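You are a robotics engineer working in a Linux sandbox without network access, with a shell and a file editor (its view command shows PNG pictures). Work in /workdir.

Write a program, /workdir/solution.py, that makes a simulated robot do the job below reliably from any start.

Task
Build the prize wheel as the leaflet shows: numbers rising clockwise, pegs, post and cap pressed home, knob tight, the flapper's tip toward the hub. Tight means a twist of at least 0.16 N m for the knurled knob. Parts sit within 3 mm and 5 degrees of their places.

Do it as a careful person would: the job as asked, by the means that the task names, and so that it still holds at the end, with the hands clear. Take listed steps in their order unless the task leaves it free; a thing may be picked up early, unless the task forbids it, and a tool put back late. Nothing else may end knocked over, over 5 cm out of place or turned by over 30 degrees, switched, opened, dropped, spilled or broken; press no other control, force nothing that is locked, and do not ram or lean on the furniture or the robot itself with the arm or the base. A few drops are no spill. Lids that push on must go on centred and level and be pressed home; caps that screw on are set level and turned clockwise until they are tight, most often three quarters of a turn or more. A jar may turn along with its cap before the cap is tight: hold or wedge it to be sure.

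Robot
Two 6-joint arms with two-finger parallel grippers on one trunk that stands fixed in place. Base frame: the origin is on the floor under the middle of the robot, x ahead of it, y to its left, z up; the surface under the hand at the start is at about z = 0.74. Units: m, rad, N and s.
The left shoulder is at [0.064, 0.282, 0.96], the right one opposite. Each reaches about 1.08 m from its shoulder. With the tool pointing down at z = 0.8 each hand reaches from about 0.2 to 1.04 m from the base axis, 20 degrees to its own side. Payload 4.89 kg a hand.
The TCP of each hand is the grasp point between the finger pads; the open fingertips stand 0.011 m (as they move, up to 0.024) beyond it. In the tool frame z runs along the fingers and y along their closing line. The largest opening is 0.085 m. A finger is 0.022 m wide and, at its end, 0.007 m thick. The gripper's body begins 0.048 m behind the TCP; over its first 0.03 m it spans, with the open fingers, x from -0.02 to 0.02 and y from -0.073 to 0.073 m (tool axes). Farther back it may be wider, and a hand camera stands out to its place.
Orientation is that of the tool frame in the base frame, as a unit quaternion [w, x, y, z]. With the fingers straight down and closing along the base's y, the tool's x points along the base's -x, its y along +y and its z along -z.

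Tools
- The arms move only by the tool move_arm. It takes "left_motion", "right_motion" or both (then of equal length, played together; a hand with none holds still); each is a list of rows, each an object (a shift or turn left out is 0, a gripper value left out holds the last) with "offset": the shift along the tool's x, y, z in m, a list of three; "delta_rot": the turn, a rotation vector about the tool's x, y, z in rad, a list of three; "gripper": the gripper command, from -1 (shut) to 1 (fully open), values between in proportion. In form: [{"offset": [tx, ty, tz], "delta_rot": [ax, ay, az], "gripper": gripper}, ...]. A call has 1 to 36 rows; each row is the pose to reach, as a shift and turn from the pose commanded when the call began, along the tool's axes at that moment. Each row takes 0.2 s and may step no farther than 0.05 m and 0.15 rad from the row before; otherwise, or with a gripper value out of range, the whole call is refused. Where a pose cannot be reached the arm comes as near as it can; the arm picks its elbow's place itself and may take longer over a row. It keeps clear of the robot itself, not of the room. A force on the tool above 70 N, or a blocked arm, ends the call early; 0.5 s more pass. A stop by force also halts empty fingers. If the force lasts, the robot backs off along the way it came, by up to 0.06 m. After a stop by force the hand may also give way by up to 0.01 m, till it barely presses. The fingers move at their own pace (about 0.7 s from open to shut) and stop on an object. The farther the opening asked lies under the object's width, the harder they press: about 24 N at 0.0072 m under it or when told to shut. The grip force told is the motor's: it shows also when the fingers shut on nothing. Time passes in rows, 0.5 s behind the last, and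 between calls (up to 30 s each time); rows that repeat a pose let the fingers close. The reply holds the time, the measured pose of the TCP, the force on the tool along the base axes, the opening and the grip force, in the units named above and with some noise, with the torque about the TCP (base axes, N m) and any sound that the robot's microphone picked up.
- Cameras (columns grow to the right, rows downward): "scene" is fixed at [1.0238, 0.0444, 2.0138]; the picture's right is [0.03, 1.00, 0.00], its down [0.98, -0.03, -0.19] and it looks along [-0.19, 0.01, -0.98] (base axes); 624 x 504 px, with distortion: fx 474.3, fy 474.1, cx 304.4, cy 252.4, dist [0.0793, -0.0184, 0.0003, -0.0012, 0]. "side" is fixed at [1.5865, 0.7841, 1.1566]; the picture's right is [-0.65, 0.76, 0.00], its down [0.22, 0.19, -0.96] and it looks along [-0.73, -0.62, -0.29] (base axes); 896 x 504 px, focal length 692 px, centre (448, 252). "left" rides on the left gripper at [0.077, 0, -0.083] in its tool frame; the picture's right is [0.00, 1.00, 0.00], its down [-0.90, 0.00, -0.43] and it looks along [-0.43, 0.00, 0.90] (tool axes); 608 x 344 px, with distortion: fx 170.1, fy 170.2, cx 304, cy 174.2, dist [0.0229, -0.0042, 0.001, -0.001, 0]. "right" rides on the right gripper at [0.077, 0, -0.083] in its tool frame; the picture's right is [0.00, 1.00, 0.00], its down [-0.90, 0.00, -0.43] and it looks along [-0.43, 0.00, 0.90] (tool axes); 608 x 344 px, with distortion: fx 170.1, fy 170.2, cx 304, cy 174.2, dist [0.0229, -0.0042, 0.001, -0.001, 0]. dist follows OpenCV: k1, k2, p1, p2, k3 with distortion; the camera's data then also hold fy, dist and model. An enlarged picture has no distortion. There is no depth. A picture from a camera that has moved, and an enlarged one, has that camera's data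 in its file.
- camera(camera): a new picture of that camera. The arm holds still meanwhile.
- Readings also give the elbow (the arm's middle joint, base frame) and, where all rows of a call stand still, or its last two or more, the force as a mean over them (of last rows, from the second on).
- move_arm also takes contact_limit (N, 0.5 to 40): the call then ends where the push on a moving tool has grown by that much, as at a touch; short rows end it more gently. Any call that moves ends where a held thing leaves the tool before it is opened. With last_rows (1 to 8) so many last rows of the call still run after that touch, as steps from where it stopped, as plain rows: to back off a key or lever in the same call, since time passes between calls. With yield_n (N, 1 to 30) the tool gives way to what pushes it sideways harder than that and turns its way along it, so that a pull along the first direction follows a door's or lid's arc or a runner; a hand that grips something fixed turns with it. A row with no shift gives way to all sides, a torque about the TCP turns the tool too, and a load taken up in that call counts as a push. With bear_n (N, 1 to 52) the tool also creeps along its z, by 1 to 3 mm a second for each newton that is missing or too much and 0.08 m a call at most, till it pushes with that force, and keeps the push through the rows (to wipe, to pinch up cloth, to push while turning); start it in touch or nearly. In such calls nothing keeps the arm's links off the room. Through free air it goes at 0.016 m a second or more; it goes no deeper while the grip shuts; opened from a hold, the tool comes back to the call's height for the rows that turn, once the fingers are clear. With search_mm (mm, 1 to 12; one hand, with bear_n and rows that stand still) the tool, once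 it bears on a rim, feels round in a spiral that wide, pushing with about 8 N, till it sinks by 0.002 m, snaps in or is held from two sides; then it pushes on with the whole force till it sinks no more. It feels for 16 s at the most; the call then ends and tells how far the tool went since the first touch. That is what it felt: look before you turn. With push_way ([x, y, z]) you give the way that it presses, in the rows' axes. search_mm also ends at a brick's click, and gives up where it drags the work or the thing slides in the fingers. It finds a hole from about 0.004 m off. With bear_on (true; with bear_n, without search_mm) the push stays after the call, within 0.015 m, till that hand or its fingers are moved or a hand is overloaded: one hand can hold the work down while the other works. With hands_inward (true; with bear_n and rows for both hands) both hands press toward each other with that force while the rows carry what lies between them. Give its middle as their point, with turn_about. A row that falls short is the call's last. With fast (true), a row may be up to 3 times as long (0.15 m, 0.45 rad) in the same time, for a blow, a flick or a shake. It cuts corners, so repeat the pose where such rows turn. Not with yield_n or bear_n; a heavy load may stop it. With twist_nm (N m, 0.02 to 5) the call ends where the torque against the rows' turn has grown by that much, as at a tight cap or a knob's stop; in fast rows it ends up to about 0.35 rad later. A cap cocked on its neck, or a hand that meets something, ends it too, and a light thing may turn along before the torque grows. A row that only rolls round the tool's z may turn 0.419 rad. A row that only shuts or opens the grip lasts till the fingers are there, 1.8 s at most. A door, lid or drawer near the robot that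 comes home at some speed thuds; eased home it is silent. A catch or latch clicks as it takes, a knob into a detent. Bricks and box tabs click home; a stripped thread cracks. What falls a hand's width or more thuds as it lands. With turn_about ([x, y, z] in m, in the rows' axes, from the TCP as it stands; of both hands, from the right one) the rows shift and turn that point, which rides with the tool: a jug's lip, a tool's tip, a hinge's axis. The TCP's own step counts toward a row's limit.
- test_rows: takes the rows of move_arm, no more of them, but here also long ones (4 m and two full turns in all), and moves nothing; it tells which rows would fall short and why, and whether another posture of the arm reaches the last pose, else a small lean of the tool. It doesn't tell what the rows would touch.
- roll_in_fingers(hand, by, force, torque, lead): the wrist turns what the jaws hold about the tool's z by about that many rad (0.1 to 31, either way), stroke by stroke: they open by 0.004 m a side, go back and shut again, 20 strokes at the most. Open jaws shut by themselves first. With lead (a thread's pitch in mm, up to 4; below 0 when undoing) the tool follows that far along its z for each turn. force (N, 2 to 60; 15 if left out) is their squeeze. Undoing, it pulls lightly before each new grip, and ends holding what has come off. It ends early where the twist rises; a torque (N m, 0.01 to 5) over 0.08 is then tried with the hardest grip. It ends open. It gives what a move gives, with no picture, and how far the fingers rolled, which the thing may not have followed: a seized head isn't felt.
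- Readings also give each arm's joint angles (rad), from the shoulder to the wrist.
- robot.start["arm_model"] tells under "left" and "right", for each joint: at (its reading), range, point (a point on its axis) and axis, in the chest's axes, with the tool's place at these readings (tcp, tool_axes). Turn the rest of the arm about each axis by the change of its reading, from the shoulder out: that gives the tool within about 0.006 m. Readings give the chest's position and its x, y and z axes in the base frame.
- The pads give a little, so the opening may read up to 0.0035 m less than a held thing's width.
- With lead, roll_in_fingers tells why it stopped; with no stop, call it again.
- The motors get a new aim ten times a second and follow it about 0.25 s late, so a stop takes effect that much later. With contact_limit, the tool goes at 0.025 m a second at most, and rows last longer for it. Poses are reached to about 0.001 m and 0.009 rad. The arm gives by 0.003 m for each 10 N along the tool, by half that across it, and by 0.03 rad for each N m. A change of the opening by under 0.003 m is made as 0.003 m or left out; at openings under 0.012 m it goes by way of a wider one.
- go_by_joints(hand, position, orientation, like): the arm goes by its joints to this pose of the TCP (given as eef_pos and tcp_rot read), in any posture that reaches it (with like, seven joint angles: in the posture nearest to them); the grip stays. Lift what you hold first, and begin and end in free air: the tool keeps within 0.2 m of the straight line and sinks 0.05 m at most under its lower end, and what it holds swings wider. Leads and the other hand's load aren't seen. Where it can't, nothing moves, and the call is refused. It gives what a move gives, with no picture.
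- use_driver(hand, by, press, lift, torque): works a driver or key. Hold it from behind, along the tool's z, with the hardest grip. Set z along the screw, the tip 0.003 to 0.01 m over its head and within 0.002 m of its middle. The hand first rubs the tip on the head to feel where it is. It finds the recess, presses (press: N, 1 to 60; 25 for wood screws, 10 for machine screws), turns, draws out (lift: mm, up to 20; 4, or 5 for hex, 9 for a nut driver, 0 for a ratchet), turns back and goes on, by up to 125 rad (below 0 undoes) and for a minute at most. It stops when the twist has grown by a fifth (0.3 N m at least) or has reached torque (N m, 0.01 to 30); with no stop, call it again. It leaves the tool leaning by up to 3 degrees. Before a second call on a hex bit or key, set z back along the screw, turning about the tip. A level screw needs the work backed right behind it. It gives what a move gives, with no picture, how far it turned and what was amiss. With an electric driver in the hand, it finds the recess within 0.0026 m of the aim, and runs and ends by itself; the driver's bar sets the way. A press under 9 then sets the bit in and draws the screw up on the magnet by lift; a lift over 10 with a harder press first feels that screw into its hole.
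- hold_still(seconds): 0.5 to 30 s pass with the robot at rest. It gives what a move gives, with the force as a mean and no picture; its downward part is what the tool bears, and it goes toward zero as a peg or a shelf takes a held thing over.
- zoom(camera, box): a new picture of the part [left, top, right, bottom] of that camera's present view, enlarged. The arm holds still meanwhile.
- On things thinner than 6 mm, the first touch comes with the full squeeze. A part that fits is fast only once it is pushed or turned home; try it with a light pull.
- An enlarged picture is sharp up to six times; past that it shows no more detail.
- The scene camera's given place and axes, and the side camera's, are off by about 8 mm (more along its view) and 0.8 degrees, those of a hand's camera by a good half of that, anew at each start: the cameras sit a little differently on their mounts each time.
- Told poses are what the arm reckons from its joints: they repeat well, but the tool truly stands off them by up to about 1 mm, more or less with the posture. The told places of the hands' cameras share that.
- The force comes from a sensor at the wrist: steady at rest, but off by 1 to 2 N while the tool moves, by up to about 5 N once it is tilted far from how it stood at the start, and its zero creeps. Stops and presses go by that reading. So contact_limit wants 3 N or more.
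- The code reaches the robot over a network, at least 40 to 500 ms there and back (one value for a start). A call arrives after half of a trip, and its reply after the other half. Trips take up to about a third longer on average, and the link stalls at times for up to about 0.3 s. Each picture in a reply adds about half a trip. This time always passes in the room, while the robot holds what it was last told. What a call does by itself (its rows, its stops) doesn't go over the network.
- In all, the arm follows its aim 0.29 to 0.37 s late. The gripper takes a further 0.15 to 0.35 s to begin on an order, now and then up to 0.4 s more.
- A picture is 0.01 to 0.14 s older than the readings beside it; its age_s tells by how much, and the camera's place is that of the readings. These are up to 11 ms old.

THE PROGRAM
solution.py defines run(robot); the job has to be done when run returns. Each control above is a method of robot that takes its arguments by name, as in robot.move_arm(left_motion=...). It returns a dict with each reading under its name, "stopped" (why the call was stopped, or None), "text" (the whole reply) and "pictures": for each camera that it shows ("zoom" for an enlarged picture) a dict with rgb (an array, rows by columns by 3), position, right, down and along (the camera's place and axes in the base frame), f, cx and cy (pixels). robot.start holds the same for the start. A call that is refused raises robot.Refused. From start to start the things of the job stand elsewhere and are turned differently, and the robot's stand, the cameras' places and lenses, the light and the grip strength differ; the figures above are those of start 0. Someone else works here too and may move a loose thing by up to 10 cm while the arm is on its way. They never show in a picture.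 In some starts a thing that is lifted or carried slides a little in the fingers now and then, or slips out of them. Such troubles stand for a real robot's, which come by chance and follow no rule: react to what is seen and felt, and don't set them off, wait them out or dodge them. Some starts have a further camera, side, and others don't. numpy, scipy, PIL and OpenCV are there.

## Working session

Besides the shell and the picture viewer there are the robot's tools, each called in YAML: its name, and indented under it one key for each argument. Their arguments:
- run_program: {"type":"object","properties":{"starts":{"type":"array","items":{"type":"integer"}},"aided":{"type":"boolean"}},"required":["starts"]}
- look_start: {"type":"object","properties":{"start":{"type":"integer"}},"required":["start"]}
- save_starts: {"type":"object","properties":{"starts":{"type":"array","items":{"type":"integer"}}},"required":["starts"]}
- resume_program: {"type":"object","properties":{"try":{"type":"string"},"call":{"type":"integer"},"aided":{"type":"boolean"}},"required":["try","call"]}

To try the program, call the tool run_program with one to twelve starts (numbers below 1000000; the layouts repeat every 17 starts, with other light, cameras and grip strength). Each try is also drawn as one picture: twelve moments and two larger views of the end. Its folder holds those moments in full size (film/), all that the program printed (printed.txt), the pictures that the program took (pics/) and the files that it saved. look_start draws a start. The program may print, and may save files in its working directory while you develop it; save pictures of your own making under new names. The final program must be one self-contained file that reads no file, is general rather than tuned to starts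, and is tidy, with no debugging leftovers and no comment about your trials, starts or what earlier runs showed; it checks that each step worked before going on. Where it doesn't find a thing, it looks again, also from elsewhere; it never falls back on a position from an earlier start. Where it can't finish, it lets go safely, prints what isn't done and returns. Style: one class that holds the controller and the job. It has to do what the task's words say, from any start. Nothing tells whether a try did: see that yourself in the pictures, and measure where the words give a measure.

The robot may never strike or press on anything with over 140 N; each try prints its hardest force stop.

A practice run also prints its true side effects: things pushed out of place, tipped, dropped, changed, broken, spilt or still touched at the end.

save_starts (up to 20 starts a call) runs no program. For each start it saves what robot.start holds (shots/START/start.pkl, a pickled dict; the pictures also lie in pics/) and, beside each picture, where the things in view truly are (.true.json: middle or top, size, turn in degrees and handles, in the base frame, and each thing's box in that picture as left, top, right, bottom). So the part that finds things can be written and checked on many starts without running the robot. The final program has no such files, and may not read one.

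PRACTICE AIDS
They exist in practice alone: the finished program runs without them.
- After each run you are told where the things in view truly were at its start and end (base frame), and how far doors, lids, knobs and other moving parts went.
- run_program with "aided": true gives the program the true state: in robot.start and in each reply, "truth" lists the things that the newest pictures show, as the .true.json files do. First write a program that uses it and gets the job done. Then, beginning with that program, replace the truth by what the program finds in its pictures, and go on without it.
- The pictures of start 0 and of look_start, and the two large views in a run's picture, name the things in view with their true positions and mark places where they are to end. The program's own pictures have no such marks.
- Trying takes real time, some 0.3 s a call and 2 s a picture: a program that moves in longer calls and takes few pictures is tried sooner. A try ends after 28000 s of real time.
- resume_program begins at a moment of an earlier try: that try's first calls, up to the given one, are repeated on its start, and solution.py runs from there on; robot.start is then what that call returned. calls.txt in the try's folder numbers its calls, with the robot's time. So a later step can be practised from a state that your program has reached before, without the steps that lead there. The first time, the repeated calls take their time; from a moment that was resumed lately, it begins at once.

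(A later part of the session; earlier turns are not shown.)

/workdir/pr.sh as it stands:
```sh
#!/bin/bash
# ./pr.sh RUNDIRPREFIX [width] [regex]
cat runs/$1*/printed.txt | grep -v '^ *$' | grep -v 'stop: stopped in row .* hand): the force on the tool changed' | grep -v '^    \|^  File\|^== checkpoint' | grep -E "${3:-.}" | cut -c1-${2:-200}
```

run_program:
  starts: [211,213,221,222,229,230,231,233,234,235,236,237]

```text
start 211: the program ran to its end; ended at 1627 s after 738 calls; force stops 0; side effects: none; picture: runs/047_start211/film.png
truly, at the start (base frame, m): thrust bearing middle [0.666, 0.153, 0.745], turned -102.0 degrees; wooden wheel middle [0.957, -0.355, 0.752], turned 163.0 degrees; red segment middle [0.879, 0.238, 0.746], turned 107.0 degrees; yellow segment middle [1.06, 0.324, 0.746], turned -113.0 degrees; green segment middle [0.88, 0.374, 0.746], turned -176.0 degrees; white segment middle [0.566, 0.213, 0.746], turned 70.0 degrees; blue segment middle [0.706, 0.347, 0.746], turned -32.0 degrees; orange segment middle [1.069, 0.171, 0.746], turned -86.0 degrees; hub cover middle [0.509, -0.391, 0.748], turned 26.0 degrees; red flapper middle [0.606, 0.109, 0.745], turned -100.0 degrees; brass peg middle [0.625, 0.043, 0.745], turned 107.0 degrees; brass peg middle [0.757, -0.34, 0.745], turned 28.0 degrees; brass peg middle [0.952, -0.033, 0.745], turned -34.0 degrees; brass peg middle [0.672, -0.142, 0.745], turned -96.0 degrees; brass peg middle [0.658, -0.335, 0.745], turned -93.0 degrees; brass peg middle [0.699, -0.298, 0.745], turned 88.0 degrees
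truly, at the end (base frame, m): thrust bearing middle [0.79, -0.09, 0.767], turned -160.0 degrees; wooden wheel middle [0.79, -0.09, 0.784], turned 30.0 degrees; red segment middle [0.852, -0.126, 0.79], turned 60.0 degrees; yellow segment middle [0.79, -0.163, 0.79], turned 0.0 degrees; green segment middle [0.727, -0.127, 0.79], turned -60.0 degrees; white segment middle [0.727, -0.054, 0.79], turned -120.0 degrees; blue segment middle [0.79, -0.018, 0.79], turned 180.0 degrees; orange segment middle [0.853, -0.054, 0.79], turned 119.0 degrees; hub cover middle [0.79, -0.09, 0.804], turned 58.0 degrees; red flapper middle [0.79, 0.038, 0.801], turned 91.0 degrees; brass peg middle [0.735, -0.184, 0.792], turned -71.0 degrees; brass peg middle [0.735, 0.005, 0.792], turned 94.0 degrees; brass peg middle [0.844, -0.184, 0.792], turned -49.0 degrees; brass peg middle [0.844, 0.005, 0.792], turned -9.0 degrees; brass peg middle [0.899, -0.09, 0.792], turned -48.0 degrees; brass peg middle [0.681, -0.09, 0.792], turned 137.0 degrees
ommanded pose now li
[726] heard snap cap
[726 1605s] touched cap [-0.37  0.34  0.7   2.29 -6.83 -2.23] [ 0.2 -0.1 -0.4]
[728 1609s] pressed cap 12 True [-0.17  0.24 -0.    1.06 -8.41 -2.23] [-2.5  1.6 10.9]
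[733 1615s] locate wheel 0.8977 (787.9 -90.3 31.3 h-60.4 t0.0) v183
[734 1615s] inspect cap 1 (789.7 52.3 66.9 h89.4 t0.2) v184 [ 0.7   0.11  0.56  2.88 -2.21 -0.  ]
[736 1620s] locate wheel 0.8298 (788.1 -90.0 31.5 h-60.4 t0.0) v185
[737 1620s] inspect flapper 0.9518 (789.6 52.6 56.2 h-89.6 t0.0) v186 [-1.   -0.19 -0.09  0.    0.    0.45]
The prize wheel is built.
real 2765 s, 738 calls

start 213: the program ran to its end; ended at 1103 s after 662 calls; force stops 0; side effects: none; picture: runs/047_start213/film.png
truly, at the start (base frame, m): thrust bearing middle [0.991, -0.019, 0.745], turned -81.0 degrees; wooden wheel middle [0.918, -0.498, 0.752], turned -18.0 degrees; red segment middle [0.826, 0.111, 0.746], turned -89.0 degrees; yellow segment middle [0.668, 0.29, 0.746], turned -16.0 degrees; green segment middle [0.845, 0.319, 0.746], turned 87.0 degrees; white segment middle [1.039, 0.219, 0.746], turned -9.0 degrees; blue segment middle [0.964, 0.07, 0.746], turned -172.0 degrees; orange segment middle [0.933, 0.198, 0.746], turned 106.0 degrees; hub cover middle [0.666, -0.574, 0.748], turned 56.0 degrees; red flapper middle [0.72, 0.162, 0.745], turned -40.0 degrees; brass peg middle [0.738, -0.269, 0.745], turned -112.0 degrees; brass peg middle [0.654, -0.453, 0.745], turned -113.0 degrees; brass peg middle [0.667, -0.371, 0.745], turned 85.0 degrees; brass peg middle [0.593, -0.464, 0.745], turned -94.0 degrees; brass peg middle [1.02, -0.126, 0.745], turned 44.0 degrees; brass peg middle [0.645, -0.238, 0.745], turned 133.0 degrees
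truly, at the end (base frame, m): thrust bearing middle [0.84, -0.14, 0.767], turned -115.0 degrees; wooden wheel middle [0.84, -0.14, 0.784], turned -149.0 degrees; red segment middle [0.904, -0.175, 0.79], turned 61.0 degrees; yellow segment middle [0.842, -0.212, 0.79], turned 1.0 degrees; green segment middle [0.779, -0.176, 0.79], turned -59.0 degrees; white segment middle [0.778, -0.105, 0.79], turned -119.0 degrees; blue segment middle [0.839, -0.068, 0.79], turned -179.0 degrees; orange segment middle [0.901, -0.102, 0.79], turned 121.0 degrees; hub cover middle [0.84, -0.139, 0.804], turned 101.0 degrees; red flapper middle [0.84, -0.013, 0.801], turned 90.0 degrees; brass peg middle [0.784, -0.046, 0.792], turned 90.0 degrees; brass peg middle [0.893, -0.044, 0.792], turned 76.0 degrees; brass peg middle [0.896, -0.233, 0.792], turned -103.0 degrees; brass peg middle [0.731, -0.142, 0.792], turned -149.0 degrees; brass peg middle [0.787, -0.235, 0.792], turned 170.0 degrees; brass peg middle [0.949, -0.138, 0.792], turned 20.0 degrees
ose now li
[651 1088s] touched cap [ 0.32 -0.34  1.75  3.17 -2.44 -3.46] [ 0.3 -0.4  1.3]
[653] heard snap cap
[653 1091s] pressed cap 12 True [ 0.52 -0.14  0.35  3.54 -5.24 -5.04] [-2.1  0.9 12.1]
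[657 1094s] locate wheel 0.8953 (839.5 -139.6 31.7 h-59.0 t0.0) v183
[658 1094s] inspect cap 0.9815 (839.9 2.4 66.6 h90.0 t0.9) v184 [  0.48  -0.11   0.64   9.   -11.9    0.  ]
[660 1098s] locate wheel 0.9299 (838.9 -139.5 31.6 h-59.0 t0.0) v185
[661 1098s] inspect flapper 0.975 (839.1 2.5 55.8 h-91.0 t0.0) v186 [-0.37 -0.43 -0.12  0.    0.   -7.59]
The prize wheel is built.
real 2023 s, 662 calls

start 221: the program ran to its end; ended at 1404 s after 730 calls; force stops 0; side effects: none; picture: runs/047_start221/film.png
truly, at the start (base frame, m): thrust bearing middle [0.986, 0.152, 0.745], turned -78.0 degrees; wooden wheel middle [0.892, -0.356, 0.752], turned -171.0 degrees; red segment middle [0.587, 0.289, 0.746], turned -137.0 degrees; yellow segment middle [0.529, 0.459, 0.746], turned -18.0 degrees; green segment middle [0.694, 0.461, 0.746], turned -76.0 degrees; white segment middle [0.73, 0.288, 0.746], turned 101.0 degrees; blue segment middle [0.933, 0.394, 0.746], turned 153.0 degrees; orange segment middle [0.903, 0.281, 0.746], turned -147.0 degrees; hub cover middle [0.48, -0.439, 0.748], turned 178.0 degrees; red flapper middle [0.706, 0.197, 0.745], turned 40.0 degrees; brass peg middle [0.805, -0.167, 0.745], turned 94.0 degrees; brass peg middle [0.597, -0.317, 0.745], turned -128.0 degrees; brass peg middle [0.566, 0.095, 0.745], turned 177.0 degrees; brass peg middle [0.668, -0.164, 0.745], turned -170.0 degrees; brass peg middle [0.622, -0.095, 0.745], turned -81.0 degrees; brass peg middle [0.606, -0.248, 0.745], turned 66.0 degrees
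truly, at the end (base frame, m): thrust bearing middle [0.74, -0.04, 0.767], turned -1.0 degrees; wooden wheel middle [0.74, -0.04, 0.784], turned 28.0 degrees; red segment middle [0.801, -0.078, 0.79], turned 58.0 degrees; yellow segment middle [0.737, -0.112, 0.79], turned -2.0 degrees; green segment middle [0.677, -0.073, 0.79], turned -63.0 degrees; white segment middle [0.679, -0.001, 0.79], turned -122.0 degrees; blue segment middle [0.743, 0.032, 0.79], turned 177.0 degrees; orange segment middle [0.803, -0.006, 0.79], turned 118.0 degrees; hub cover middle [0.74, -0.039, 0.804], turned -167.0 degrees; red flapper middle [0.74, 0.087, 0.801], turned 91.0 degrees; brass peg middle [0.682, -0.132, 0.792], turned -86.0 degrees; brass peg middle [0.689, 0.057, 0.792], turned 119.0 degrees; brass peg middle [0.798, 0.053, 0.793], turned -164.0 degrees; brass peg middle [0.849, -0.044, 0.792], turned 3.0 degrees; brass peg middle [0.79, -0.136, 0.792], turned -30.0 degrees; brass peg middle [0.631, -0.035, 0.792], turned 178.0 degrees
nded pose now li
[718] heard snap cap
[718 1387s] touched cap [-0.03  0.32  1.23  2.5   3.7   1.47] [ 0.8 -0.4  0.1]
[720 1390s] pressed cap 12 True [ 0.27  0.02  0.43  1.98 -0.26  1.47] [-1.7  0.8 12. ]
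[725 1396s] locate wheel 0.9658 (738.9 -40.2 31.2 h-2.6 t0.0) v189
[726 1396s] inspect cap 0.963 (739.7 102.0 66.8 h90.0 t0.9) v190 [-0.05 -0.26  0.73 14.19 -5.51  0.  ]
[728 1398s] locate wheel 0.9217 (739.1 -39.7 31.3 h-2.6 t0.0) v191
[729 1398s] inspect flapper 0.9518 (739.9 102.0 55.9 h-89.9 t0.0) v192 [ 0.08  0.48 -0.14  0.    0.   -6.58]
The prize wheel is built.
real 2336 s, 730 calls

start 222: the program ran to its end; ended at 1159 s after 684 calls; force stops 0; side effects: none; picture: runs/047_start222/film.png
truly, at the start (base frame, m): thrust bearing middle [0.416, -0.331, 0.745], turned -111.0 degrees; wooden wheel middle [0.553, 0.374, 0.752], turned 71.0 degrees; red segment middle [0.54, -0.505, 0.746], turned -9.0 degrees; yellow segment middle [0.701, -0.556, 0.746], turned 90.0 degrees; green segment middle [0.725, -0.283, 0.746], turned 172.0 degrees; white segment middle [0.532, -0.267, 0.746], turned -104.0 degrees; blue segment middle [0.767, -0.437, 0.746], turned -172.0 degrees; orange segment middle [0.385, -0.014, 0.746], turned 103.0 degrees; hub cover middle [0.866, 0.307, 0.748], turned 25.0 degrees; red flapper middle [0.746, -0.157, 0.745], turned -77.0 degrees; brass peg middle [0.805, -0.071, 0.745], turned -124.0 degrees; brass peg middle [0.691, 0.109, 0.745], turned 161.0 degrees; brass peg middle [0.537, 0.127, 0.745], turned -147.0 degrees; brass peg middle [0.635, -0.22, 0.745], turned -87.0 degrees; brass peg middle [0.469, -0.14, 0.745], turned 80.0 degrees; brass peg middle [0.817, -0.291, 0.745], turned 50.0 degrees
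truly, at the end (base frame, m): thrust bearing middle [0.61, -0.01, 0.767], turned -84.0 degrees; wooden wheel middle [0.61, -0.01, 0.784], turned -85.0 degrees; red segment middle [0.545, 0.021, 0.79], turned -116.0 degrees; yellow segment middle [0.604, 0.061, 0.79], turned -176.0 degrees; green segment middle [0.669, 0.031, 0.79], turned 125.0 degrees; white segment middle [0.674, -0.041, 0.79], turned 65.0 degrees; blue segment middle [0.615, -0.081, 0.79], turned 5.0 degrees; orange segment middle [0.551, -0.05, 0.79], turned -55.0 degrees; hub cover middle [0.611, -0.01, 0.804], turned -5.0 degrees; red flapper middle [0.61, -0.137, 0.801], turned -90.0 degrees; brass peg middle [0.672, -0.1, 0.792], turned -127.0 degrees; brass peg middle [0.718, -0.001, 0.792], turned 22.0 degrees; brass peg middle [0.563, -0.108, 0.792], turned 174.0 degrees; brass peg middle [0.657, 0.088, 0.792], turned 85.0 degrees; brass peg middle [0.501, -0.018, 0.793], turned -161.0 degrees; brass peg middle [0.548, 0.08, 0.792], turned 87.0 degrees
d pose now l
[673] heard snap cap
[673 1146s] touched cap [-0.07 -0.    0.46 -4.39 -0.85  0.9 ] [ 0.1 -0.6  0.7]
[675 1148s] pressed cap 12 True [ 0.33 -0.   -0.04 -3.17 -2.44  0.9 ] [-2.2 -1.2 10. ]
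[679 1152s] locate wheel 0.9718 (609.4 -9.2 31.2 h-175.6 t0.0) v173
[680 1152s] inspect cap 0.9074 (609.3 -152.5 67.3 h-90.0 t0.2) v174 [ 0.85 -0.11  0.92 -0.54 -4.25  0.  ]
[682 1155s] locate wheel 0.9586 (609.6 -9.7 30.9 h-175.6 t0.0) v175
[683 1155s] inspect flapper 0.988 (609.7 -151.9 56.2 h90.5 t0.0) v176 [-0.24 -0.36 -0.14  0.    0.    9.1 ]
The prize wheel is built.
real 2062 s, 684 calls

start 229: the program ran to its end; ended at 1039 s after 595 calls; force stops 0; side effects: none; picture: runs/047_start229/film.png
truly, at the start (base frame, m): thrust bearing middle [0.884, 0.177, 0.745], turned -36.0 degrees; wooden wheel middle [0.81, -0.431, 0.752], turned 87.0 degrees; red segment middle [0.509, 0.217, 0.746], turned -91.0 degrees; yellow segment middle [0.621, 0.387, 0.746], turned 93.0 degrees; green segment middle [0.904, 0.285, 0.746], turned 52.0 degrees; white segment middle [0.713, 0.153, 0.746], turned -35.0 degrees; blue segment middle [0.737, 0.307, 0.746], turned 82.0 degrees; orange segment middle [0.913, -0.009, 0.746], turned 125.0 degrees; hub cover middle [0.561, -0.548, 0.748], turned -67.0 degrees; red flapper middle [0.553, 0.12, 0.745], turned -157.0 degrees; brass peg middle [0.642, -0.283, 0.745], turned 100.0 degrees; brass peg middle [0.521, -0.401, 0.745], turned -31.0 degrees; brass peg middle [0.389, -0.392, 0.745], turned 108.0 degrees; brass peg middle [0.538, 0.027, 0.745], turned -90.0 degrees; brass peg middle [0.836, 0.086, 0.745], turned -177.0 degrees; brass peg middle [0.652, 0.07, 0.745], turned 28.0 degrees
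truly, at the end (base frame, m): thrust bearing middle [0.74, -0.14, 0.767], turned -90.0 degrees; wooden wheel middle [0.74, -0.14, 0.784], turned 25.0 degrees; red segment middle [0.799, -0.181, 0.79], turned 56.0 degrees; yellow segment middle [0.734, -0.212, 0.79], turned -4.0 degrees; green segment middle [0.675, -0.171, 0.79], turned -65.0 degrees; white segment middle [0.681, -0.1, 0.79], turned -124.0 degrees; blue segment middle [0.745, -0.068, 0.79], turned 176.0 degrees; orange segment middle [0.804, -0.11, 0.79], turned 116.0 degrees; hub cover middle [0.74, -0.14, 0.804], turned -23.0 degrees; red flapper middle [0.741, -0.013, 0.801], turned 90.0 degrees; brass peg middle [0.787, -0.239, 0.792], turned -102.0 degrees; brass peg middle [0.678, -0.23, 0.792], turned -125.0 degrees; brass peg middle [0.848, -0.149, 0.792], turned -41.0 degrees; brass peg middle [0.631, -0.132, 0.792], turned 156.0 degrees; brass peg middle [0.802, -0.05, 0.792], turned 99.0 degrees; brass peg middle [0.693, -0.042, 0.792], turned 119.0 degrees
manded pose now li
[583] heard snap cap
[583 1023s] touched cap [ 0.51 -0.37  0.97 -3.65 -4.76 -1.55] [ 0.3 -0.2  0.4]
[585 1026s] pressed cap 12 True [ 0.71 -0.47  0.27  1.59 -1.22 -1.55] [ 0.3  1.5 10.9]
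[590 1031s] locate wheel 0.919 (739.5 -140.2 31.1 h-4.4 t0.0) v160
[591 1031s] inspect cap 1 (739.7 3.1 68.0 h89.9 t1.5) v161 [  0.89   0.38   1.74 -12.7   23.63  -0.  ]
[593 1034s] locate wheel 0.904 (739.6 -140.1 31.0 h-4.5 t0.0) v162
[594 1034s] inspect flapper 0.9759 (740.5 2.2 56.1 h-90.1 t0.0) v163 [-0.05  0.4  -0.15  0.    0.   -0.05]
The prize wheel is built.
real 1816 s, 595 calls

start 230: the program ran to its end; ended at 1261 s after 692 calls; force stops 0; side effects: none; picture: runs/047_start230/film.png
truly, at the start (base frame, m): thrust bearing middle [0.991, -0.019, 0.745], turned -81.0 degrees; wooden wheel middle [0.918, -0.498, 0.752], turned -18.0 degrees; red segment middle [0.826, 0.111, 0.746], turned -89.0 degrees; yellow segment middle [0.668, 0.29, 0.746], turned -16.0 degrees; green segment middle [0.845, 0.319, 0.746], turned 87.0 degrees; white segment middle [1.039, 0.219, 0.746], turned -9.0 degrees; blue segment middle [0.964, 0.07, 0.746], turned -172.0 degrees; orange segment middle [0.933, 0.198, 0.746], turned 106.0 degrees; hub cover middle [0.666, -0.574, 0.748], turned 56.0 degrees; red flapper middle [0.72, 0.162, 0.745], turned -40.0 degrees; brass peg middle [0.738, -0.269, 0.745], turned -112.0 degrees; brass peg middle [0.654, -0.453, 0.745], turned -113.0 degrees; brass peg middle [0.667, -0.371, 0.745], turned 85.0 degrees; brass peg middle [0.593, -0.464, 0.745], turned -94.0 degrees; brass peg middle [1.02, -0.126, 0.745], turned 44.0 degrees; brass peg middle [0.645, -0.238, 0.745], turned 133.0 degrees
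truly, at the end (base frame, m): thrust bearing middle [0.841, -0.14, 0.767], turned -92.0 degrees; wooden wheel middle [0.84, -0.14, 0.784], turned -149.0 degrees; red segment middle [0.902, -0.175, 0.79], turned 61.0 degrees; yellow segment middle [0.841, -0.213, 0.79], turned 1.0 degrees; green segment middle [0.778, -0.177, 0.79], turned -59.0 degrees; white segment middle [0.777, -0.105, 0.79], turned -120.0 degrees; blue segment middle [0.839, -0.069, 0.79], turned -179.0 degrees; orange segment middle [0.902, -0.104, 0.79], turned 121.0 degrees; hub cover middle [0.84, -0.139, 0.804], turned 101.0 degrees; red flapper middle [0.84, -0.013, 0.801], turned 90.0 degrees; brass peg middle [0.785, -0.047, 0.792], turned 78.0 degrees; brass peg middle [0.894, -0.046, 0.792], turned 81.0 degrees; brass peg middle [0.896, -0.234, 0.792], turned -108.0 degrees; brass peg middle [0.731, -0.142, 0.792], turned -147.0 degrees; brass peg middle [0.787, -0.235, 0.792], turned -155.0 degrees; brass peg middle [0.949, -0.139, 0.792], turned 33.0 degrees
ded pose now li
[680 1243s] touched cap [-0.14  1.19  0.63 -1.58  1.22  2.5 ] [-0.5 -0.3  1.7]
[682] heard snap cap
[682 1246s] pressed cap 12 True [ 0.26  0.79 -0.77 -1.22 -1.58  2.5 ] [-2.9  1.8 12.2]
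[687 1251s] locate wheel 0.9333 (839.3 -140.6 31.2 h-59.7 t0.0) v186
[688 1251s] inspect cap 0.9815 (840.2 2.8 67.1 h89.6 t0.5) v187 [ 0.95 -0.06  1.01  2.81 -7.8  -0.  ]
[690 1255s] locate wheel 0.9267 (839.3 -140.0 31.1 h-59.7 t0.0) v188
[691 1255s] inspect flapper 0.9259 (840.0 2.4 55.9 h-90.1 t0.0) v189 [-0.58 -0.14 -0.13  0.    0.    1.79]
The prize wheel is built.
real 2233 s, 692 calls

start 231: the program ran to its end; ended at 1707 s after 1198 calls; force stops 0; side effects: none; picture: runs/047_start231/film.png
truly, at the start (base frame, m): thrust bearing middle [0.742, 0.257, 0.745], turned 17.0 degrees; wooden wheel middle [0.842, -0.387, 0.752], turned 74.0 degrees; red segment middle [0.774, 0.438, 0.746], turned 179.0 degrees; yellow segment middle [0.484, 0.271, 0.746], turned -152.0 degrees; green segment middle [0.908, 0.247, 0.746], turned -9.0 degrees; white segment middle [0.611, 0.271, 0.746], turned 146.0 degrees; blue segment middle [0.581, 0.396, 0.746], turned -177.0 degrees; orange segment middle [0.911, 0.448, 0.746], turned -125.0 degrees; hub cover middle [0.591, -0.458, 0.748], turned 42.0 degrees; red flapper middle [0.628, 0.088, 0.745], turned 159.0 degrees; brass peg middle [0.636, -0.244, 0.745], turned -158.0 degrees; brass peg middle [0.866, -0.189, 0.745], turned -133.0 degrees; brass peg middle [0.597, -0.072, 0.745], turned -129.0 degrees; brass peg middle [0.61, 0.171, 0.745], turned 177.0 degrees; brass peg middle [0.945, 0.063, 0.745], turned 27.0 degrees; brass peg middle [0.898, 0.156, 0.745], turned 55.0 degrees
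truly, at the end (base frame, m): thrust bearing middle [0.79, -0.04, 0.767], turned -40.0 degrees; wooden wheel middle [0.79, -0.04, 0.784], turned 29.0 degrees; red segment middle [0.851, -0.077, 0.79], turned 59.0 degrees; yellow segment middle [0.788, -0.112, 0.79], turned -1.0 degrees; green segment middle [0.727, -0.074, 0.79], turned -61.0 degrees; white segment middle [0.728, -0.003, 0.79], turned -122.0 degrees; blue segment middle [0.791, 0.032, 0.79], turned 179.0 degrees; orange segment middle [0.852, -0.005, 0.79], turned 119.0 degrees; hub cover middle [0.79, -0.04, 0.804], turned 72.0 degrees; red flapper middle [0.79, 0.087, 0.801], turned 90.0 degrees; brass peg middle [0.899, -0.042, 0.792], turned -57.0 degrees; brass peg middle [0.846, 0.054, 0.792], turned 99.0 degrees; brass peg middle [0.842, -0.135, 0.792], turned 63.0 degrees; brass peg middle [0.733, -0.133, 0.792], turned -128.0 degrees; brass peg middle [0.737, 0.056, 0.792], turned 38.0 degrees; brass peg middle [0.681, -0.038, 0.792], turned -140.0 degrees
w li
[1187] heard snap cap
[1187 1693s] touched cap [ 0.78 -0.2   1.17 -5.99 -4.01  0.9 ] [ 0.5  0.2 -0.2]
[1189 1696s] pressed cap 12 True [ 0.78 -0.2   0.27  1.08 -2.61  0.9 ] [-2.4  2.1 11.1]
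[1193 1700s] locate wheel 0.9557 (788.4 -40.6 31.0 h-61.3 t0.0) v196
[1194 1700s] inspect cap 1 (789.5 102.0 66.8 h90.0 t0.5) v197 [ 0.45 -0.51  0.39  2.78 -8.23 -0.  ]
[1196 1702s] locate wheel 0.9113 (789.0 -40.2 31.2 h-61.3 t0.0) v198
[1197 1702s] inspect flapper 0.9405 (789.8 101.8 56.3 h-90.8 t0.0) v199 [ -0.28   0.75  -0.17   0.     0.   -10.43]
The prize wheel is built.
real 3001 s, 1198 calls

start 233: the program ran to its end; ended at 1392 s after 614 calls; force stops 0; side effects: none; picture: runs/047_start233/film.png
truly, at the start (base frame, m): thrust bearing middle [1.028, 0.039, 0.745], turned 48.0 degrees; wooden wheel middle [0.753, -0.474, 0.752], turned 41.0 degrees; red segment middle [0.578, 0.413, 0.746], turned 43.0 degrees; yellow segment middle [0.703, 0.361, 0.746], turned -80.0 degrees; green segment middle [0.867, 0.447, 0.746], turned -52.0 degrees; white segment middle [0.473, 0.272, 0.746], turned 81.0 degrees; blue segment middle [0.777, 0.215, 0.746], turned -124.0 degrees; orange segment middle [0.659, 0.149, 0.746], turned -135.0 degrees; hub cover middle [0.484, -0.449, 0.748], turned 142.0 degrees; red flapper middle [0.593, 0.253, 0.745], turned 40.0 degrees; brass peg middle [0.632, -0.215, 0.745], turned -26.0 degrees; brass peg middle [0.895, -0.109, 0.745], turned 162.0 degrees; brass peg middle [0.615, -0.09, 0.745], turned -75.0 degrees; brass peg middle [0.579, 0.018, 0.745], turned -170.0 degrees; brass peg middle [0.723, -0.27, 0.745], turned 125.0 degrees; brass peg middle [0.522, -0.336, 0.745], turned 18.0 degrees
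truly, at the end (base frame, m): thrust bearing middle [0.74, -0.09, 0.767], turned 75.0 degrees; wooden wheel middle [0.74, -0.09, 0.784], turned 150.0 degrees; red segment middle [0.802, -0.126, 0.79], turned 60.0 degrees; yellow segment middle [0.739, -0.162, 0.79], turned 0.0 degrees; green segment middle [0.677, -0.126, 0.79], turned -59.0 degrees; white segment middle [0.676, -0.055, 0.79], turned -120.0 degrees; blue segment middle [0.739, -0.018, 0.79], turned -180.0 degrees; orange segment middle [0.802, -0.053, 0.79], turned 120.0 degrees; hub cover middle [0.739, -0.09, 0.804], turned 172.0 degrees; red flapper middle [0.74, 0.037, 0.801], turned 90.0 degrees; brass peg middle [0.794, -0.184, 0.792], turned -12.0 degrees; brass peg middle [0.685, 0.004, 0.792], turned 124.0 degrees; brass peg middle [0.63, -0.09, 0.792], turned 165.0 degrees; brass peg middle [0.794, 0.005, 0.792], turned 120.0 degrees; brass peg middle [0.685, -0.185, 0.792], turned -169.0 degrees; brass peg middle [0.849, -0.09, 0.792], turned -47.0 degrees
ed pose now l
[602 1370s] touched cap [ 0.16  0.79  0.55 -2.8   0.37  1.4 ] [ 0.4 -0.4  1. ]
[604] heard snap cap
[604 1374s] pressed cap 12 True [ 0.46  0.79 -0.85  0.84 -4.39  1.4 ] [-2.1  0.3 12.4]
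[609 1381s] locate wheel 0.9868 (739.0 -90.3 31.4 h-180.0 t0.0) v163
[610 1381s] inspect cap 0.9815 (740.1 51.5 66.9 h89.8 t0.4) v164 [ 0.24 -0.04  0.54  2.75  5.59 -0.  ]
[612 1385s] locate wheel 0.9933 (739.2 -90.2 31.6 h-179.8 t0.0) v165
[613 1385s] inspect flapper 0.9286 (740.0 51.5 56.3 h-90.6 t0.0) v166 [-0.25 -0.   -0.01  0.    0.   -5.53]
The prize wheel is built.
real 2272 s, 614 calls

start 234: the program ran to its end; ended at 1275 s after 614 calls; force stops 0; side effects: none; picture: runs/047_start234/film.png
truly, at the start (base frame, m): thrust bearing middle [0.9, 0.071, 0.745], turned -17.0 degrees; wooden wheel middle [0.785, -0.291, 0.752], turned 98.0 degrees; red segment middle [0.841, 0.361, 0.746], turned -5.0 degrees; yellow segment middle [0.55, 0.299, 0.746], turned 141.0 degrees; green segment middle [0.912, 0.488, 0.746], turned 42.0 degrees; white segment middle [0.678, 0.255, 0.746], turned 106.0 degrees; blue segment middle [0.726, 0.453, 0.746], turned 75.0 degrees; orange segment middle [0.916, 0.237, 0.746], turned -61.0 degrees; hub cover middle [0.425, -0.326, 0.748], turned -97.0 degrees; red flapper middle [0.756, 0.178, 0.745], turned 107.0 degrees; brass peg middle [0.606, -0.286, 0.745], turned -72.0 degrees; brass peg middle [0.541, -0.369, 0.745], turned -96.0 degrees; brass peg middle [0.617, 0.012, 0.745], turned 85.0 degrees; brass peg middle [0.609, -0.096, 0.745], turned 33.0 degrees; brass peg middle [0.85, 0.154, 0.745], turned 163.0 degrees; brass peg middle [0.609, 0.192, 0.745], turned 58.0 degrees
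truly, at the end (base frame, m): thrust bearing middle [0.74, -0.04, 0.767], turned 18.0 degrees; wooden wheel middle [0.74, -0.04, 0.784], turned -154.0 degrees; red segment middle [0.799, -0.08, 0.79], turned 55.0 degrees; yellow segment middle [0.735, -0.112, 0.79], turned -3.0 degrees; green segment middle [0.675, -0.072, 0.79], turned -64.0 degrees; white segment middle [0.68, 0.0, 0.79], turned -124.0 degrees; blue segment middle [0.745, 0.031, 0.79], turned 176.0 degrees; orange segment middle [0.804, -0.009, 0.79], turned 116.0 degrees; hub cover middle [0.74, -0.04, 0.804], turned -98.0 degrees; red flapper middle [0.74, 0.087, 0.801], turned 90.0 degrees; brass peg middle [0.679, -0.13, 0.792], turned -172.0 degrees; brass peg middle [0.801, 0.05, 0.792], turned 21.0 degrees; brass peg middle [0.787, -0.138, 0.792], turned -65.0 degrees; brass peg middle [0.848, -0.048, 0.792], turned -81.0 degrees; brass peg middle [0.692, 0.058, 0.792], turned 125.0 degrees; brass peg middle [0.631, -0.032, 0.792], turned -142.0 degrees
 pose now li
[603 1257s] touched cap [ 0.05  0.01  1.44  1.58 -1.22 -0.35] [-0.7 -0.1  1.5]
[605] heard snap cap
[605 1260s] pressed cap 12 True [ 0.55 -0.09  0.04  1.58 -1.22 -0.35] [-3.7  1.2 11.9]
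[609 1265s] locate wheel 0.9437 (739.2 -41.1 31.5 h176.1 t0.0) v169
[610 1265s] inspect cap 0.9259 (739.6 101.8 67.0 h89.7 t0.7) v170 [  0.64   0.51   0.69   2.14 -11.67  -0.  ]
[612 1269s] locate wheel 0.9386 (739.5 -40.6 31.6 h176.0 t0.0) v171
[613 1269s] inspect flapper 1 (740.1 101.9 56.2 h-90.2 t0.0) v172 [-0.7  -0.1  -0.09  0.    0.    5.93]
The prize wheel is built.
real 2190 s, 614 calls

start 235: the program ran to its end; ended at 1128 s after 630 calls; force stops 0; side effects: none; picture: runs/047_start235/film.png
truly, at the start (base frame, m): thrust bearing middle [0.873, 0.122, 0.745], turned 90.0 degrees; wooden wheel middle [0.88, -0.363, 0.752], turned 91.0 degrees; red segment middle [0.969, 0.235, 0.746], turned 164.0 degrees; yellow segment middle [0.617, 0.41, 0.746], turned 174.0 degrees; green segment middle [0.775, 0.397, 0.746], turned 117.0 degrees; white segment middle [0.538, 0.251, 0.746], turned -13.0 degrees; blue segment middle [0.766, 0.191, 0.746], turned -174.0 degrees; orange segment middle [1.021, 0.363, 0.746], turned 152.0 degrees; hub cover middle [0.641, -0.492, 0.748], turned 32.0 degrees; red flapper middle [0.631, 0.014, 0.745], turned -95.0 degrees; brass peg middle [0.659, -0.376, 0.745], turned 107.0 degrees; brass peg middle [0.59, -0.191, 0.745], turned 26.0 degrees; brass peg middle [0.626, 0.105, 0.745], turned -3.0 degrees; brass peg middle [0.68, -0.227, 0.745], turned -133.0 degrees; brass peg middle [0.776, 0.129, 0.745], turned 142.0 degrees; brass peg middle [0.964, -0.11, 0.745], turned 33.0 degrees
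truly, at the end (base frame, m): thrust bearing middle [0.79, -0.09, 0.767], turned 44.0 degrees; wooden wheel middle [0.79, -0.09, 0.784], turned 33.0 degrees; red segment middle [0.854, -0.124, 0.79], turned 63.0 degrees; yellow segment middle [0.794, -0.163, 0.79], turned 3.0 degrees; green segment middle [0.73, -0.129, 0.79], turned -58.0 degrees; white segment middle [0.726, -0.057, 0.79], turned -117.0 degrees; blue segment middle [0.787, -0.019, 0.79], turned -178.0 degrees; orange segment middle [0.851, -0.052, 0.79], turned 123.0 degrees; hub cover middle [0.79, -0.09, 0.804], turned 62.0 degrees; red flapper middle [0.79, 0.037, 0.801], turned 90.0 degrees; brass peg middle [0.681, -0.095, 0.792], turned -151.0 degrees; brass peg middle [0.899, -0.086, 0.792], turned 55.0 degrees; brass peg middle [0.732, 0.001, 0.792], turned 105.0 degrees; brass peg middle [0.849, -0.182, 0.792], turned -100.0 degrees; brass peg middle [0.841, 0.006, 0.792], turned 104.0 degrees; brass peg middle [0.74, -0.187, 0.792], turned -127.0 degrees
mmanded pose now l
[618] heard snap cap
[618 1111s] touched cap [ 0.27 -0.17  0.7  -5.98 -2.07  1.71] [-0.2  0.3  0. ]
[620 1114s] pressed cap 12 True [ 0.37  0.23 -0.2  -3.54 -5.24  3.3 ] [-3.3 -1.5 12.2]
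[625 1119s] locate wheel 0.9868 (790.7 -90.9 31.3 h2.8 t0.0) v174
[626 1119s] inspect cap 0.9815 (790.1 51.3 66.6 h90.1 t0.7) v175 [-0.26  0.14  0.51  4.13 11.47 -0.  ]
[628 1123s] locate wheel 1 (791.0 -91.2 31.4 h2.7 t0.0) v176
[629 1123s] inspect flapper 0.9277 (790.0 51.4 56.0 h-90.5 t0.0) v177 [ -0.01  -0.32  -0.11   0.     0.   -11.2 ]
The prize wheel is built.
real 1985 s, 630 calls

start 236: the program ran to its end; ended at 1497 s after 1324 calls; force stops 0; side effects: none; picture: runs/047_start236/film.png
truly, at the start (base frame, m): thrust bearing middle [0.594, 0.078, 0.745], turned -174.0 degrees; wooden wheel middle [0.882, -0.487, 0.752], turned -138.0 degrees; red segment middle [0.779, 0.098, 0.746], turned 97.0 degrees; yellow segment middle [0.576, 0.307, 0.746], turned -112.0 degrees; green segment middle [0.759, 0.294, 0.746], turned -59.0 degrees; white segment middle [0.503, 0.18, 0.746], turned 32.0 degrees; blue segment middle [1.044, 0.1, 0.746], turned -92.0 degrees; orange segment middle [1.021, -0.038, 0.746], turned -110.0 degrees; hub cover middle [0.577, -0.566, 0.748], turned 36.0 degrees; red flapper middle [0.844, 0.04, 0.745], turned 89.0 degrees; brass peg middle [0.551, -0.453, 0.745], turned -124.0 degrees; brass peg middle [0.69, 0.007, 0.745], turned 71.0 degrees; brass peg middle [0.541, -0.301, 0.745], turned -146.0 degrees; brass peg middle [0.62, -0.464, 0.745], turned 1.0 degrees; brass peg middle [0.702, 0.07, 0.745], turned 47.0 degrees; brass peg middle [0.661, -0.413, 0.745], turned -9.0 degrees
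truly, at the end (base frame, m): thrust bearing middle [0.74, -0.19, 0.767], turned 174.0 degrees; wooden wheel middle [0.74, -0.19, 0.784], turned -29.0 degrees; red segment middle [0.802, -0.226, 0.79], turned 61.0 degrees; yellow segment middle [0.74, -0.262, 0.79], turned 1.0 degrees; green segment middle [0.678, -0.228, 0.79], turned -59.0 degrees; white segment middle [0.676, -0.155, 0.79], turned -119.0 degrees; blue segment middle [0.738, -0.118, 0.79], turned -179.0 degrees; orange segment middle [0.801, -0.153, 0.79], turned 121.0 degrees; hub cover middle [0.739, -0.19, 0.804], turned 79.0 degrees; red flapper middle [0.844, 0.04, 0.745], turned 89.0 degrees; brass peg middle [0.631, -0.192, 0.792], turned 133.0 degrees; brass peg middle [0.793, -0.095, 0.792], turned 110.0 degrees; brass peg middle [0.849, -0.188, 0.792], turned 20.0 degrees; brass peg middle [0.687, -0.285, 0.792], turned -91.0 degrees; brass peg middle [0.684, -0.096, 0.792], turned 152.0 degrees; brass peg middle [0.796, -0.284, 0.792], turned -108.0 degrees
 1474s] inspect knob 0.4397 (737.4 -192.3 73.6 h90.0 t0.4) v202 [-1.98  2.    1.39  6.75  3.07 -0.  ]
== checkpoint 1317 real 2574
[1317 1474s] plan knob left  tilt 0 w33 cost 3.7 turn 0 [0.61 0.26]
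[1320 1483s] locate knob 0.5774 (604.3 -132.1 16.3 h-179.7 t90.0) v203
[1320 1483s] locate rack 0.9266 (575.0 -247.9 0.1 h90.2 t0.0) v204
== checkpoint 1320 real 2585
[1322 1490s] locate knob 0.7254 (597.0 -122.7 16.3 h175.1 t90.0) v205
[1322 1490s] locate rack 0.9794 (574.9 -247.4 0.1 h90.2 t0.0) v206
Setback: no hand can take the knob.
Not done: knob, post, flapper, cap.
real 2600 s, 1324 calls

start 237: the program ran to its end; ended at 1198 s after 694 calls; force stops 0; side effects: none; picture: runs/047_start237/film.png
truly, at the start (base frame, m): thrust bearing middle [0.571, 0.083, 0.745], turned 156.0 degrees; wooden wheel middle [0.835, -0.448, 0.752], turned 117.0 degrees; red segment middle [0.964, 0.054, 0.746], turned -57.0 degrees; yellow segment middle [0.785, 0.266, 0.746], turned -45.0 degrees; green segment middle [0.763, 0.405, 0.746], turned 142.0 degrees; white segment middle [0.636, 0.192, 0.746], turned -74.0 degrees; blue segment middle [0.591, 0.294, 0.746], turned -178.0 degrees; orange segment middle [0.905, -0.201, 0.746], turned -105.0 degrees; hub cover middle [0.559, -0.562, 0.748], turned 16.0 degrees; red flapper middle [0.549, 0.162, 0.745], turned 156.0 degrees; brass peg middle [0.581, -0.017, 0.745], turned 108.0 degrees; brass peg middle [0.611, -0.142, 0.745], turned -32.0 degrees; brass peg middle [0.582, -0.389, 0.745], turned 131.0 degrees; brass peg middle [0.626, -0.276, 0.745], turned 107.0 degrees; brass peg middle [0.755, -0.255, 0.745], turned 50.0 degrees; brass peg middle [0.615, -0.049, 0.745], turned 94.0 degrees
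truly, at the end (base frame, m): thrust bearing middle [0.74, -0.14, 0.767], turned 40.0 degrees; wooden wheel middle [0.74, -0.14, 0.784], turned -89.0 degrees; red segment middle [0.802, -0.174, 0.79], turned 61.0 degrees; yellow segment middle [0.741, -0.211, 0.79], turned 1.0 degrees; green segment middle [0.678, -0.176, 0.79], turned -59.0 degrees; white segment middle [0.677, -0.104, 0.79], turned -119.0 degrees; blue segment middle [0.739, -0.068, 0.79], turned -179.0 degrees; orange segment middle [0.801, -0.103, 0.79], turned 121.0 degrees; hub cover middle [0.74, -0.14, 0.804], turned -44.0 degrees; red flapper middle [0.74, -0.013, 0.801], turned 90.0 degrees; brass peg middle [0.631, -0.141, 0.792], turned -129.0 degrees; brass peg middle [0.686, -0.235, 0.792], turned -66.0 degrees; brass peg middle [0.684, -0.046, 0.792], turned -122.0 degrees; brass peg middle [0.849, -0.138, 0.792], turned 30.0 degrees; brass peg middle [0.795, -0.233, 0.792], turned -141.0 degrees; brass peg middle [0.793, -0.044, 0.792], turned 13.0 degrees
 pose now li
[682] heard snap cap
[682 1182s] touched cap [-0.21  0.4   0.77 -4.23 -1.46 -0.75] [ 0.4 -0.1  0.5]
[684 1185s] pressed cap 12 True [-0.11 -0.1  -0.13 -4.23 -1.46 -0.75] [-2.5  1.  12.1]
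[689 1191s] locate wheel 0.8937 (739.2 -139.9 30.7 h-119.2 t0.0) v197
[690 1191s] inspect cap 1 (739.8 2.4 66.7 h89.9 t1.0) v198 [  0.27   0.35   0.26  13.51 -11.24  -0.  ]
[692 1193s] locate wheel 0.9223 (739.4 -139.8 30.9 h-119.2 t0.0) v199
[693 1193s] inspect flapper 0.9756 (740.2 2.1 56.3 h-90.0 t0.0) v200 [ 0.02  0.07 -0.15  0.    0.    2.42]
The prize wheel is built.
real 2130 s, 694 calls
```

```bash
cd /workdir; for d in runs/047*; do echo "$d: $(grep -h 'Setback\|SHOVE' $d/printed.txt | sed 's/Setback: the //' | cut -c1-60 | tr '\n' '|')"; done; ./pr.sh 047_start236 150 | awk '/plan knob/{f=1} f' | grep -v 'seek\|work wheel\|locate leaflet' | head -90
```

```text
runs/047_start211: peg 2 doesn't go home.|peg 4 doesn't go home.|
runs/047_start213: peg 1 doesn't go home.|
runs/047_start221: wheel slipped out of the fingers.|segment 3 slipped out of the fingers.|segment 6 slipped out of the fingers.|peg 2 slipped out of the fingers.|
runs/047_start222: peg 2 doesn't go home.|peg 5 doesn't go home.|peg 5 doesn't go home.|
runs/047_start229: 
runs/047_start230: peg 6 doesn't go home.|
runs/047_start231: wheel slipped out of the fingers.|segment 2 has slid too far in the fingers.|segment 3 slipped out of the fingers.|segment 4 slipped out of the fingers.|peg 6 isn't where it was.|peg 5 slipped out of the fingers.|peg 6 isn't to be seen.|peg 6 isn't where it was.|[1116 1577s] plan leaflet right SHOVE [-0.    0.12] cost 0.5|[1146 1630s] plan leaflet right SHOVE [ 0.   -0.12] cost 0.5|
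runs/047_start233: bearing isn't where it was.|
runs/047_start234: fingers missed the peg 5.|
runs/047_start235: wheel slipped out of the fingers.|
runs/047_start236: fingers met something at the peg 6.|knob slipped out of the fingers.|Setback: no hand can take the knob.|knob isn't to be seen.|Setback: no hand can take the knob.|Setback: no hand can take the knob.|Setback: no hand can take the knob.|Setback: no hand can take the knob.|Setback: no hand can take the knob.|knob isn't to be seen.|Setback: no hand can take the knob.|
runs/047_start237: peg 1 slipped out of the fingers.|wheel has turned by itself.|
[561 872s] plan knob right  tilt -12 w33 cost 0.2 turn 0 
[563 875s] locate knob 0.963 (894.7 -139.1 0.2 h0.0 t0.0) v159
[565 878s] at grasp [ 0.63 -0.56  0.66 -3.03  0.87 -3.89] [1.1 0.3 0.2]
[566 881s] grip 0.0316 0.0326 [0.5 0.2 0. ]
[568 884s] DROP knob (739.1 -190.3 112.7 h15.0 t0.2)
Setback: the knob slipped out of the fingers.
[648 946s] locate wheel 1 (739.0 -189.9 31.5 h-178.9 t0.0) v161
[649 946s] inspect knob 0.5265 (741.5 -190.5 83.7 h90.0 t0.8) v162 [ -0.09  -1.98  11.56  -2.53 -13.17   0.  ]
[651 950s] locate knob 0.7141 (591.2 -131.6 16.3 h179.8 t90.0) v163
[651 950s] locate rack 0.981 (574.4 -248.0 0.0 h90.2 t0.0) v164
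Setback: no hand can take the knob.
[731 1012s] locate wheel 0.8509 (739.0 -190.1 31.2 h-179.0 t0.0) v166
[732 1012s] inspect knob 0.385 (737.7 -192.6 77.1 h89.9 t2.3) v167 [ -2.21   1.76   4.9   35.56 -17.95   0.  ]
Setback: the knob isn't to be seen.
[811 1069s] locate wheel 0.9078 (738.9 -190.2 31.1 h-179.0 t0.0) v169
[812 1069s] inspect knob 0.4209 (741.6 -188.6 82.8 h90.0 t2.1) v170 [ 1.79 -2.15 10.59 36.59 -0.3   0.  ]
[814 1075s] locate knob 0.6368 (602.3 -127.4 16.3 h178.0 t90.0) v171
[814 1075s] locate rack 0.9584 (574.7 -248.1 0.0 h90.2 t0.0) v172
Setback: no hand can take the knob.
[895 1134s] locate wheel 0.993 (739.0 -190.1 31.2 h-179.0 t0.0) v174
[896 1134s] inspect knob 0.4595 (736.6 -191.4 72.3 h90.0 t2.4) v175 [-1.06  2.88  0.14 23.9  35.32  0.  ]
[896 1134s] plan knob left  tilt 0 w33 cost 3.4 turn 0 [0.67 0.03]
[898 1139s] locate knob 0.7043 (574.8 -131.3 16.3 h-1.5 t90.0) v176
[898 1139s] locate rack 0.9514 (574.5 -248.2 0.0 h90.3 t0.0) v177
[900 1143s] locate knob 0.6732 (601.2 -139.5 16.3 h179.0 t90.0) v178
[900 1143s] locate rack 0.9413 (575.0 -248.1 0.1 h90.3 t0.0) v179
Setback: no hand can take the knob.
[981 1203s] locate wheel 0.993 (738.9 -189.9 31.3 h-179.0 t0.0) v181
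[982 1203s] inspect knob 0.5703 (736.4 -191.1 72.0 h90.0 t3.2) v182 [-0.7   3.12 -0.22 25.67 48.62 -0.  ]
[984 1208s] locate knob 0.5705 (601.8 -132.0 16.3 h174.4 t90.0) v183
[984 1208s] locate rack 0.9906 (574.5 -248.3 0.1 h90.3 t0.0) v184
Setback: no hand can take the knob.
[1064 1264s] locate wheel 0.9937 (739.5 -189.8 31.3 h-178.9 t0.0) v186
[1065 1264s] inspect knob 0.5587 (736.3 -187.9 72.9 h90.0 t1.4) v187 [ 2.46  3.18  0.68 15.77 18.79  0.  ]
[1067 1271s] locate knob 0.582 (585.9 -117.6 16.3 h-129.7 t90.0) v188
[1067 1271s] locate rack 0.9359 (574.5 -246.0 0.0 h90.3 t0.0) v189
Setback: no hand can take the knob.
[1147 1328s] locate wheel 1 (738.8 -190.1 31.3 h-179.0 t0.0) v191
[1148 1328s] inspect knob 0.3881 (736.6 -191.5 72.4 h90.0 t1.5) v192 [-1.14  2.79  0.24 13.81 21.78 -0.  ]
[1148 1328s] plan knob right  tilt 0 w33 cost 3.4 turn 0 [ 0.64 -0.42]
[1151 1340s] locate knob 0.5786 (575.2 -131.4 16.3 h-0.1 t90.0) v193
[1151 1340s] locate rack 0.9498 (574.7 -248.1 0.1 h90.2 t0.0) v194
[1153 1344s] locate knob 0.5971 (591.7 -142.5 16.3 h156.6 t90.0) v195
[1153 1344s] locate rack 0.9731 (574.8 -248.4 0.0 h90.2 t0.0) v196
Setback: no hand can take the knob.
[1235 1411s] locate wheel 0.9009 (739.1 -189.8 31.1 h-179.0 t0.0) v198
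[1236 1411s] inspect knob 0.5428 (738.2 -192.2 81.8 h90.0 t0.3) v199 [-1.84  1.23  9.65  2.93 -4.93  0.  ]
Setback: the knob isn't to be seen.
[1316 1474s] locate wheel 1 (739.1 -189.9 31.2 h-178.9 t0.0) v201
[1317 1474s] inspect knob 0.4397 (737.4 -192.3 73.6 h90.0 t0.4) v202 [-1.98  2.    1.39  6.75  3.07 -0.  ]
[1317 1474s] plan knob left  tilt 0 w33 cost 3.7 turn 0 [0.61 0.26]
[1320 1483s] locate knob 0.5774 (604.3 -132.1 16.3 h-179.7 t90.0) v203
[1320 1483s] locate rack 0.9266 (575.0 -247.9 0.1 h90.2 t0.0) v204
[1322 1490s] locate knob 0.7254 (597.0 -122.7 16.3 h175.1 t90.0) v205
[1322 1490s] locate rack 0.9794 (574.9 -247.4 0.1 h90.2 t0.0) v206
Setback: no hand can take the knob.
Not done: knob, post, flapper, cap.
real 2600 s, 1324 calls
```

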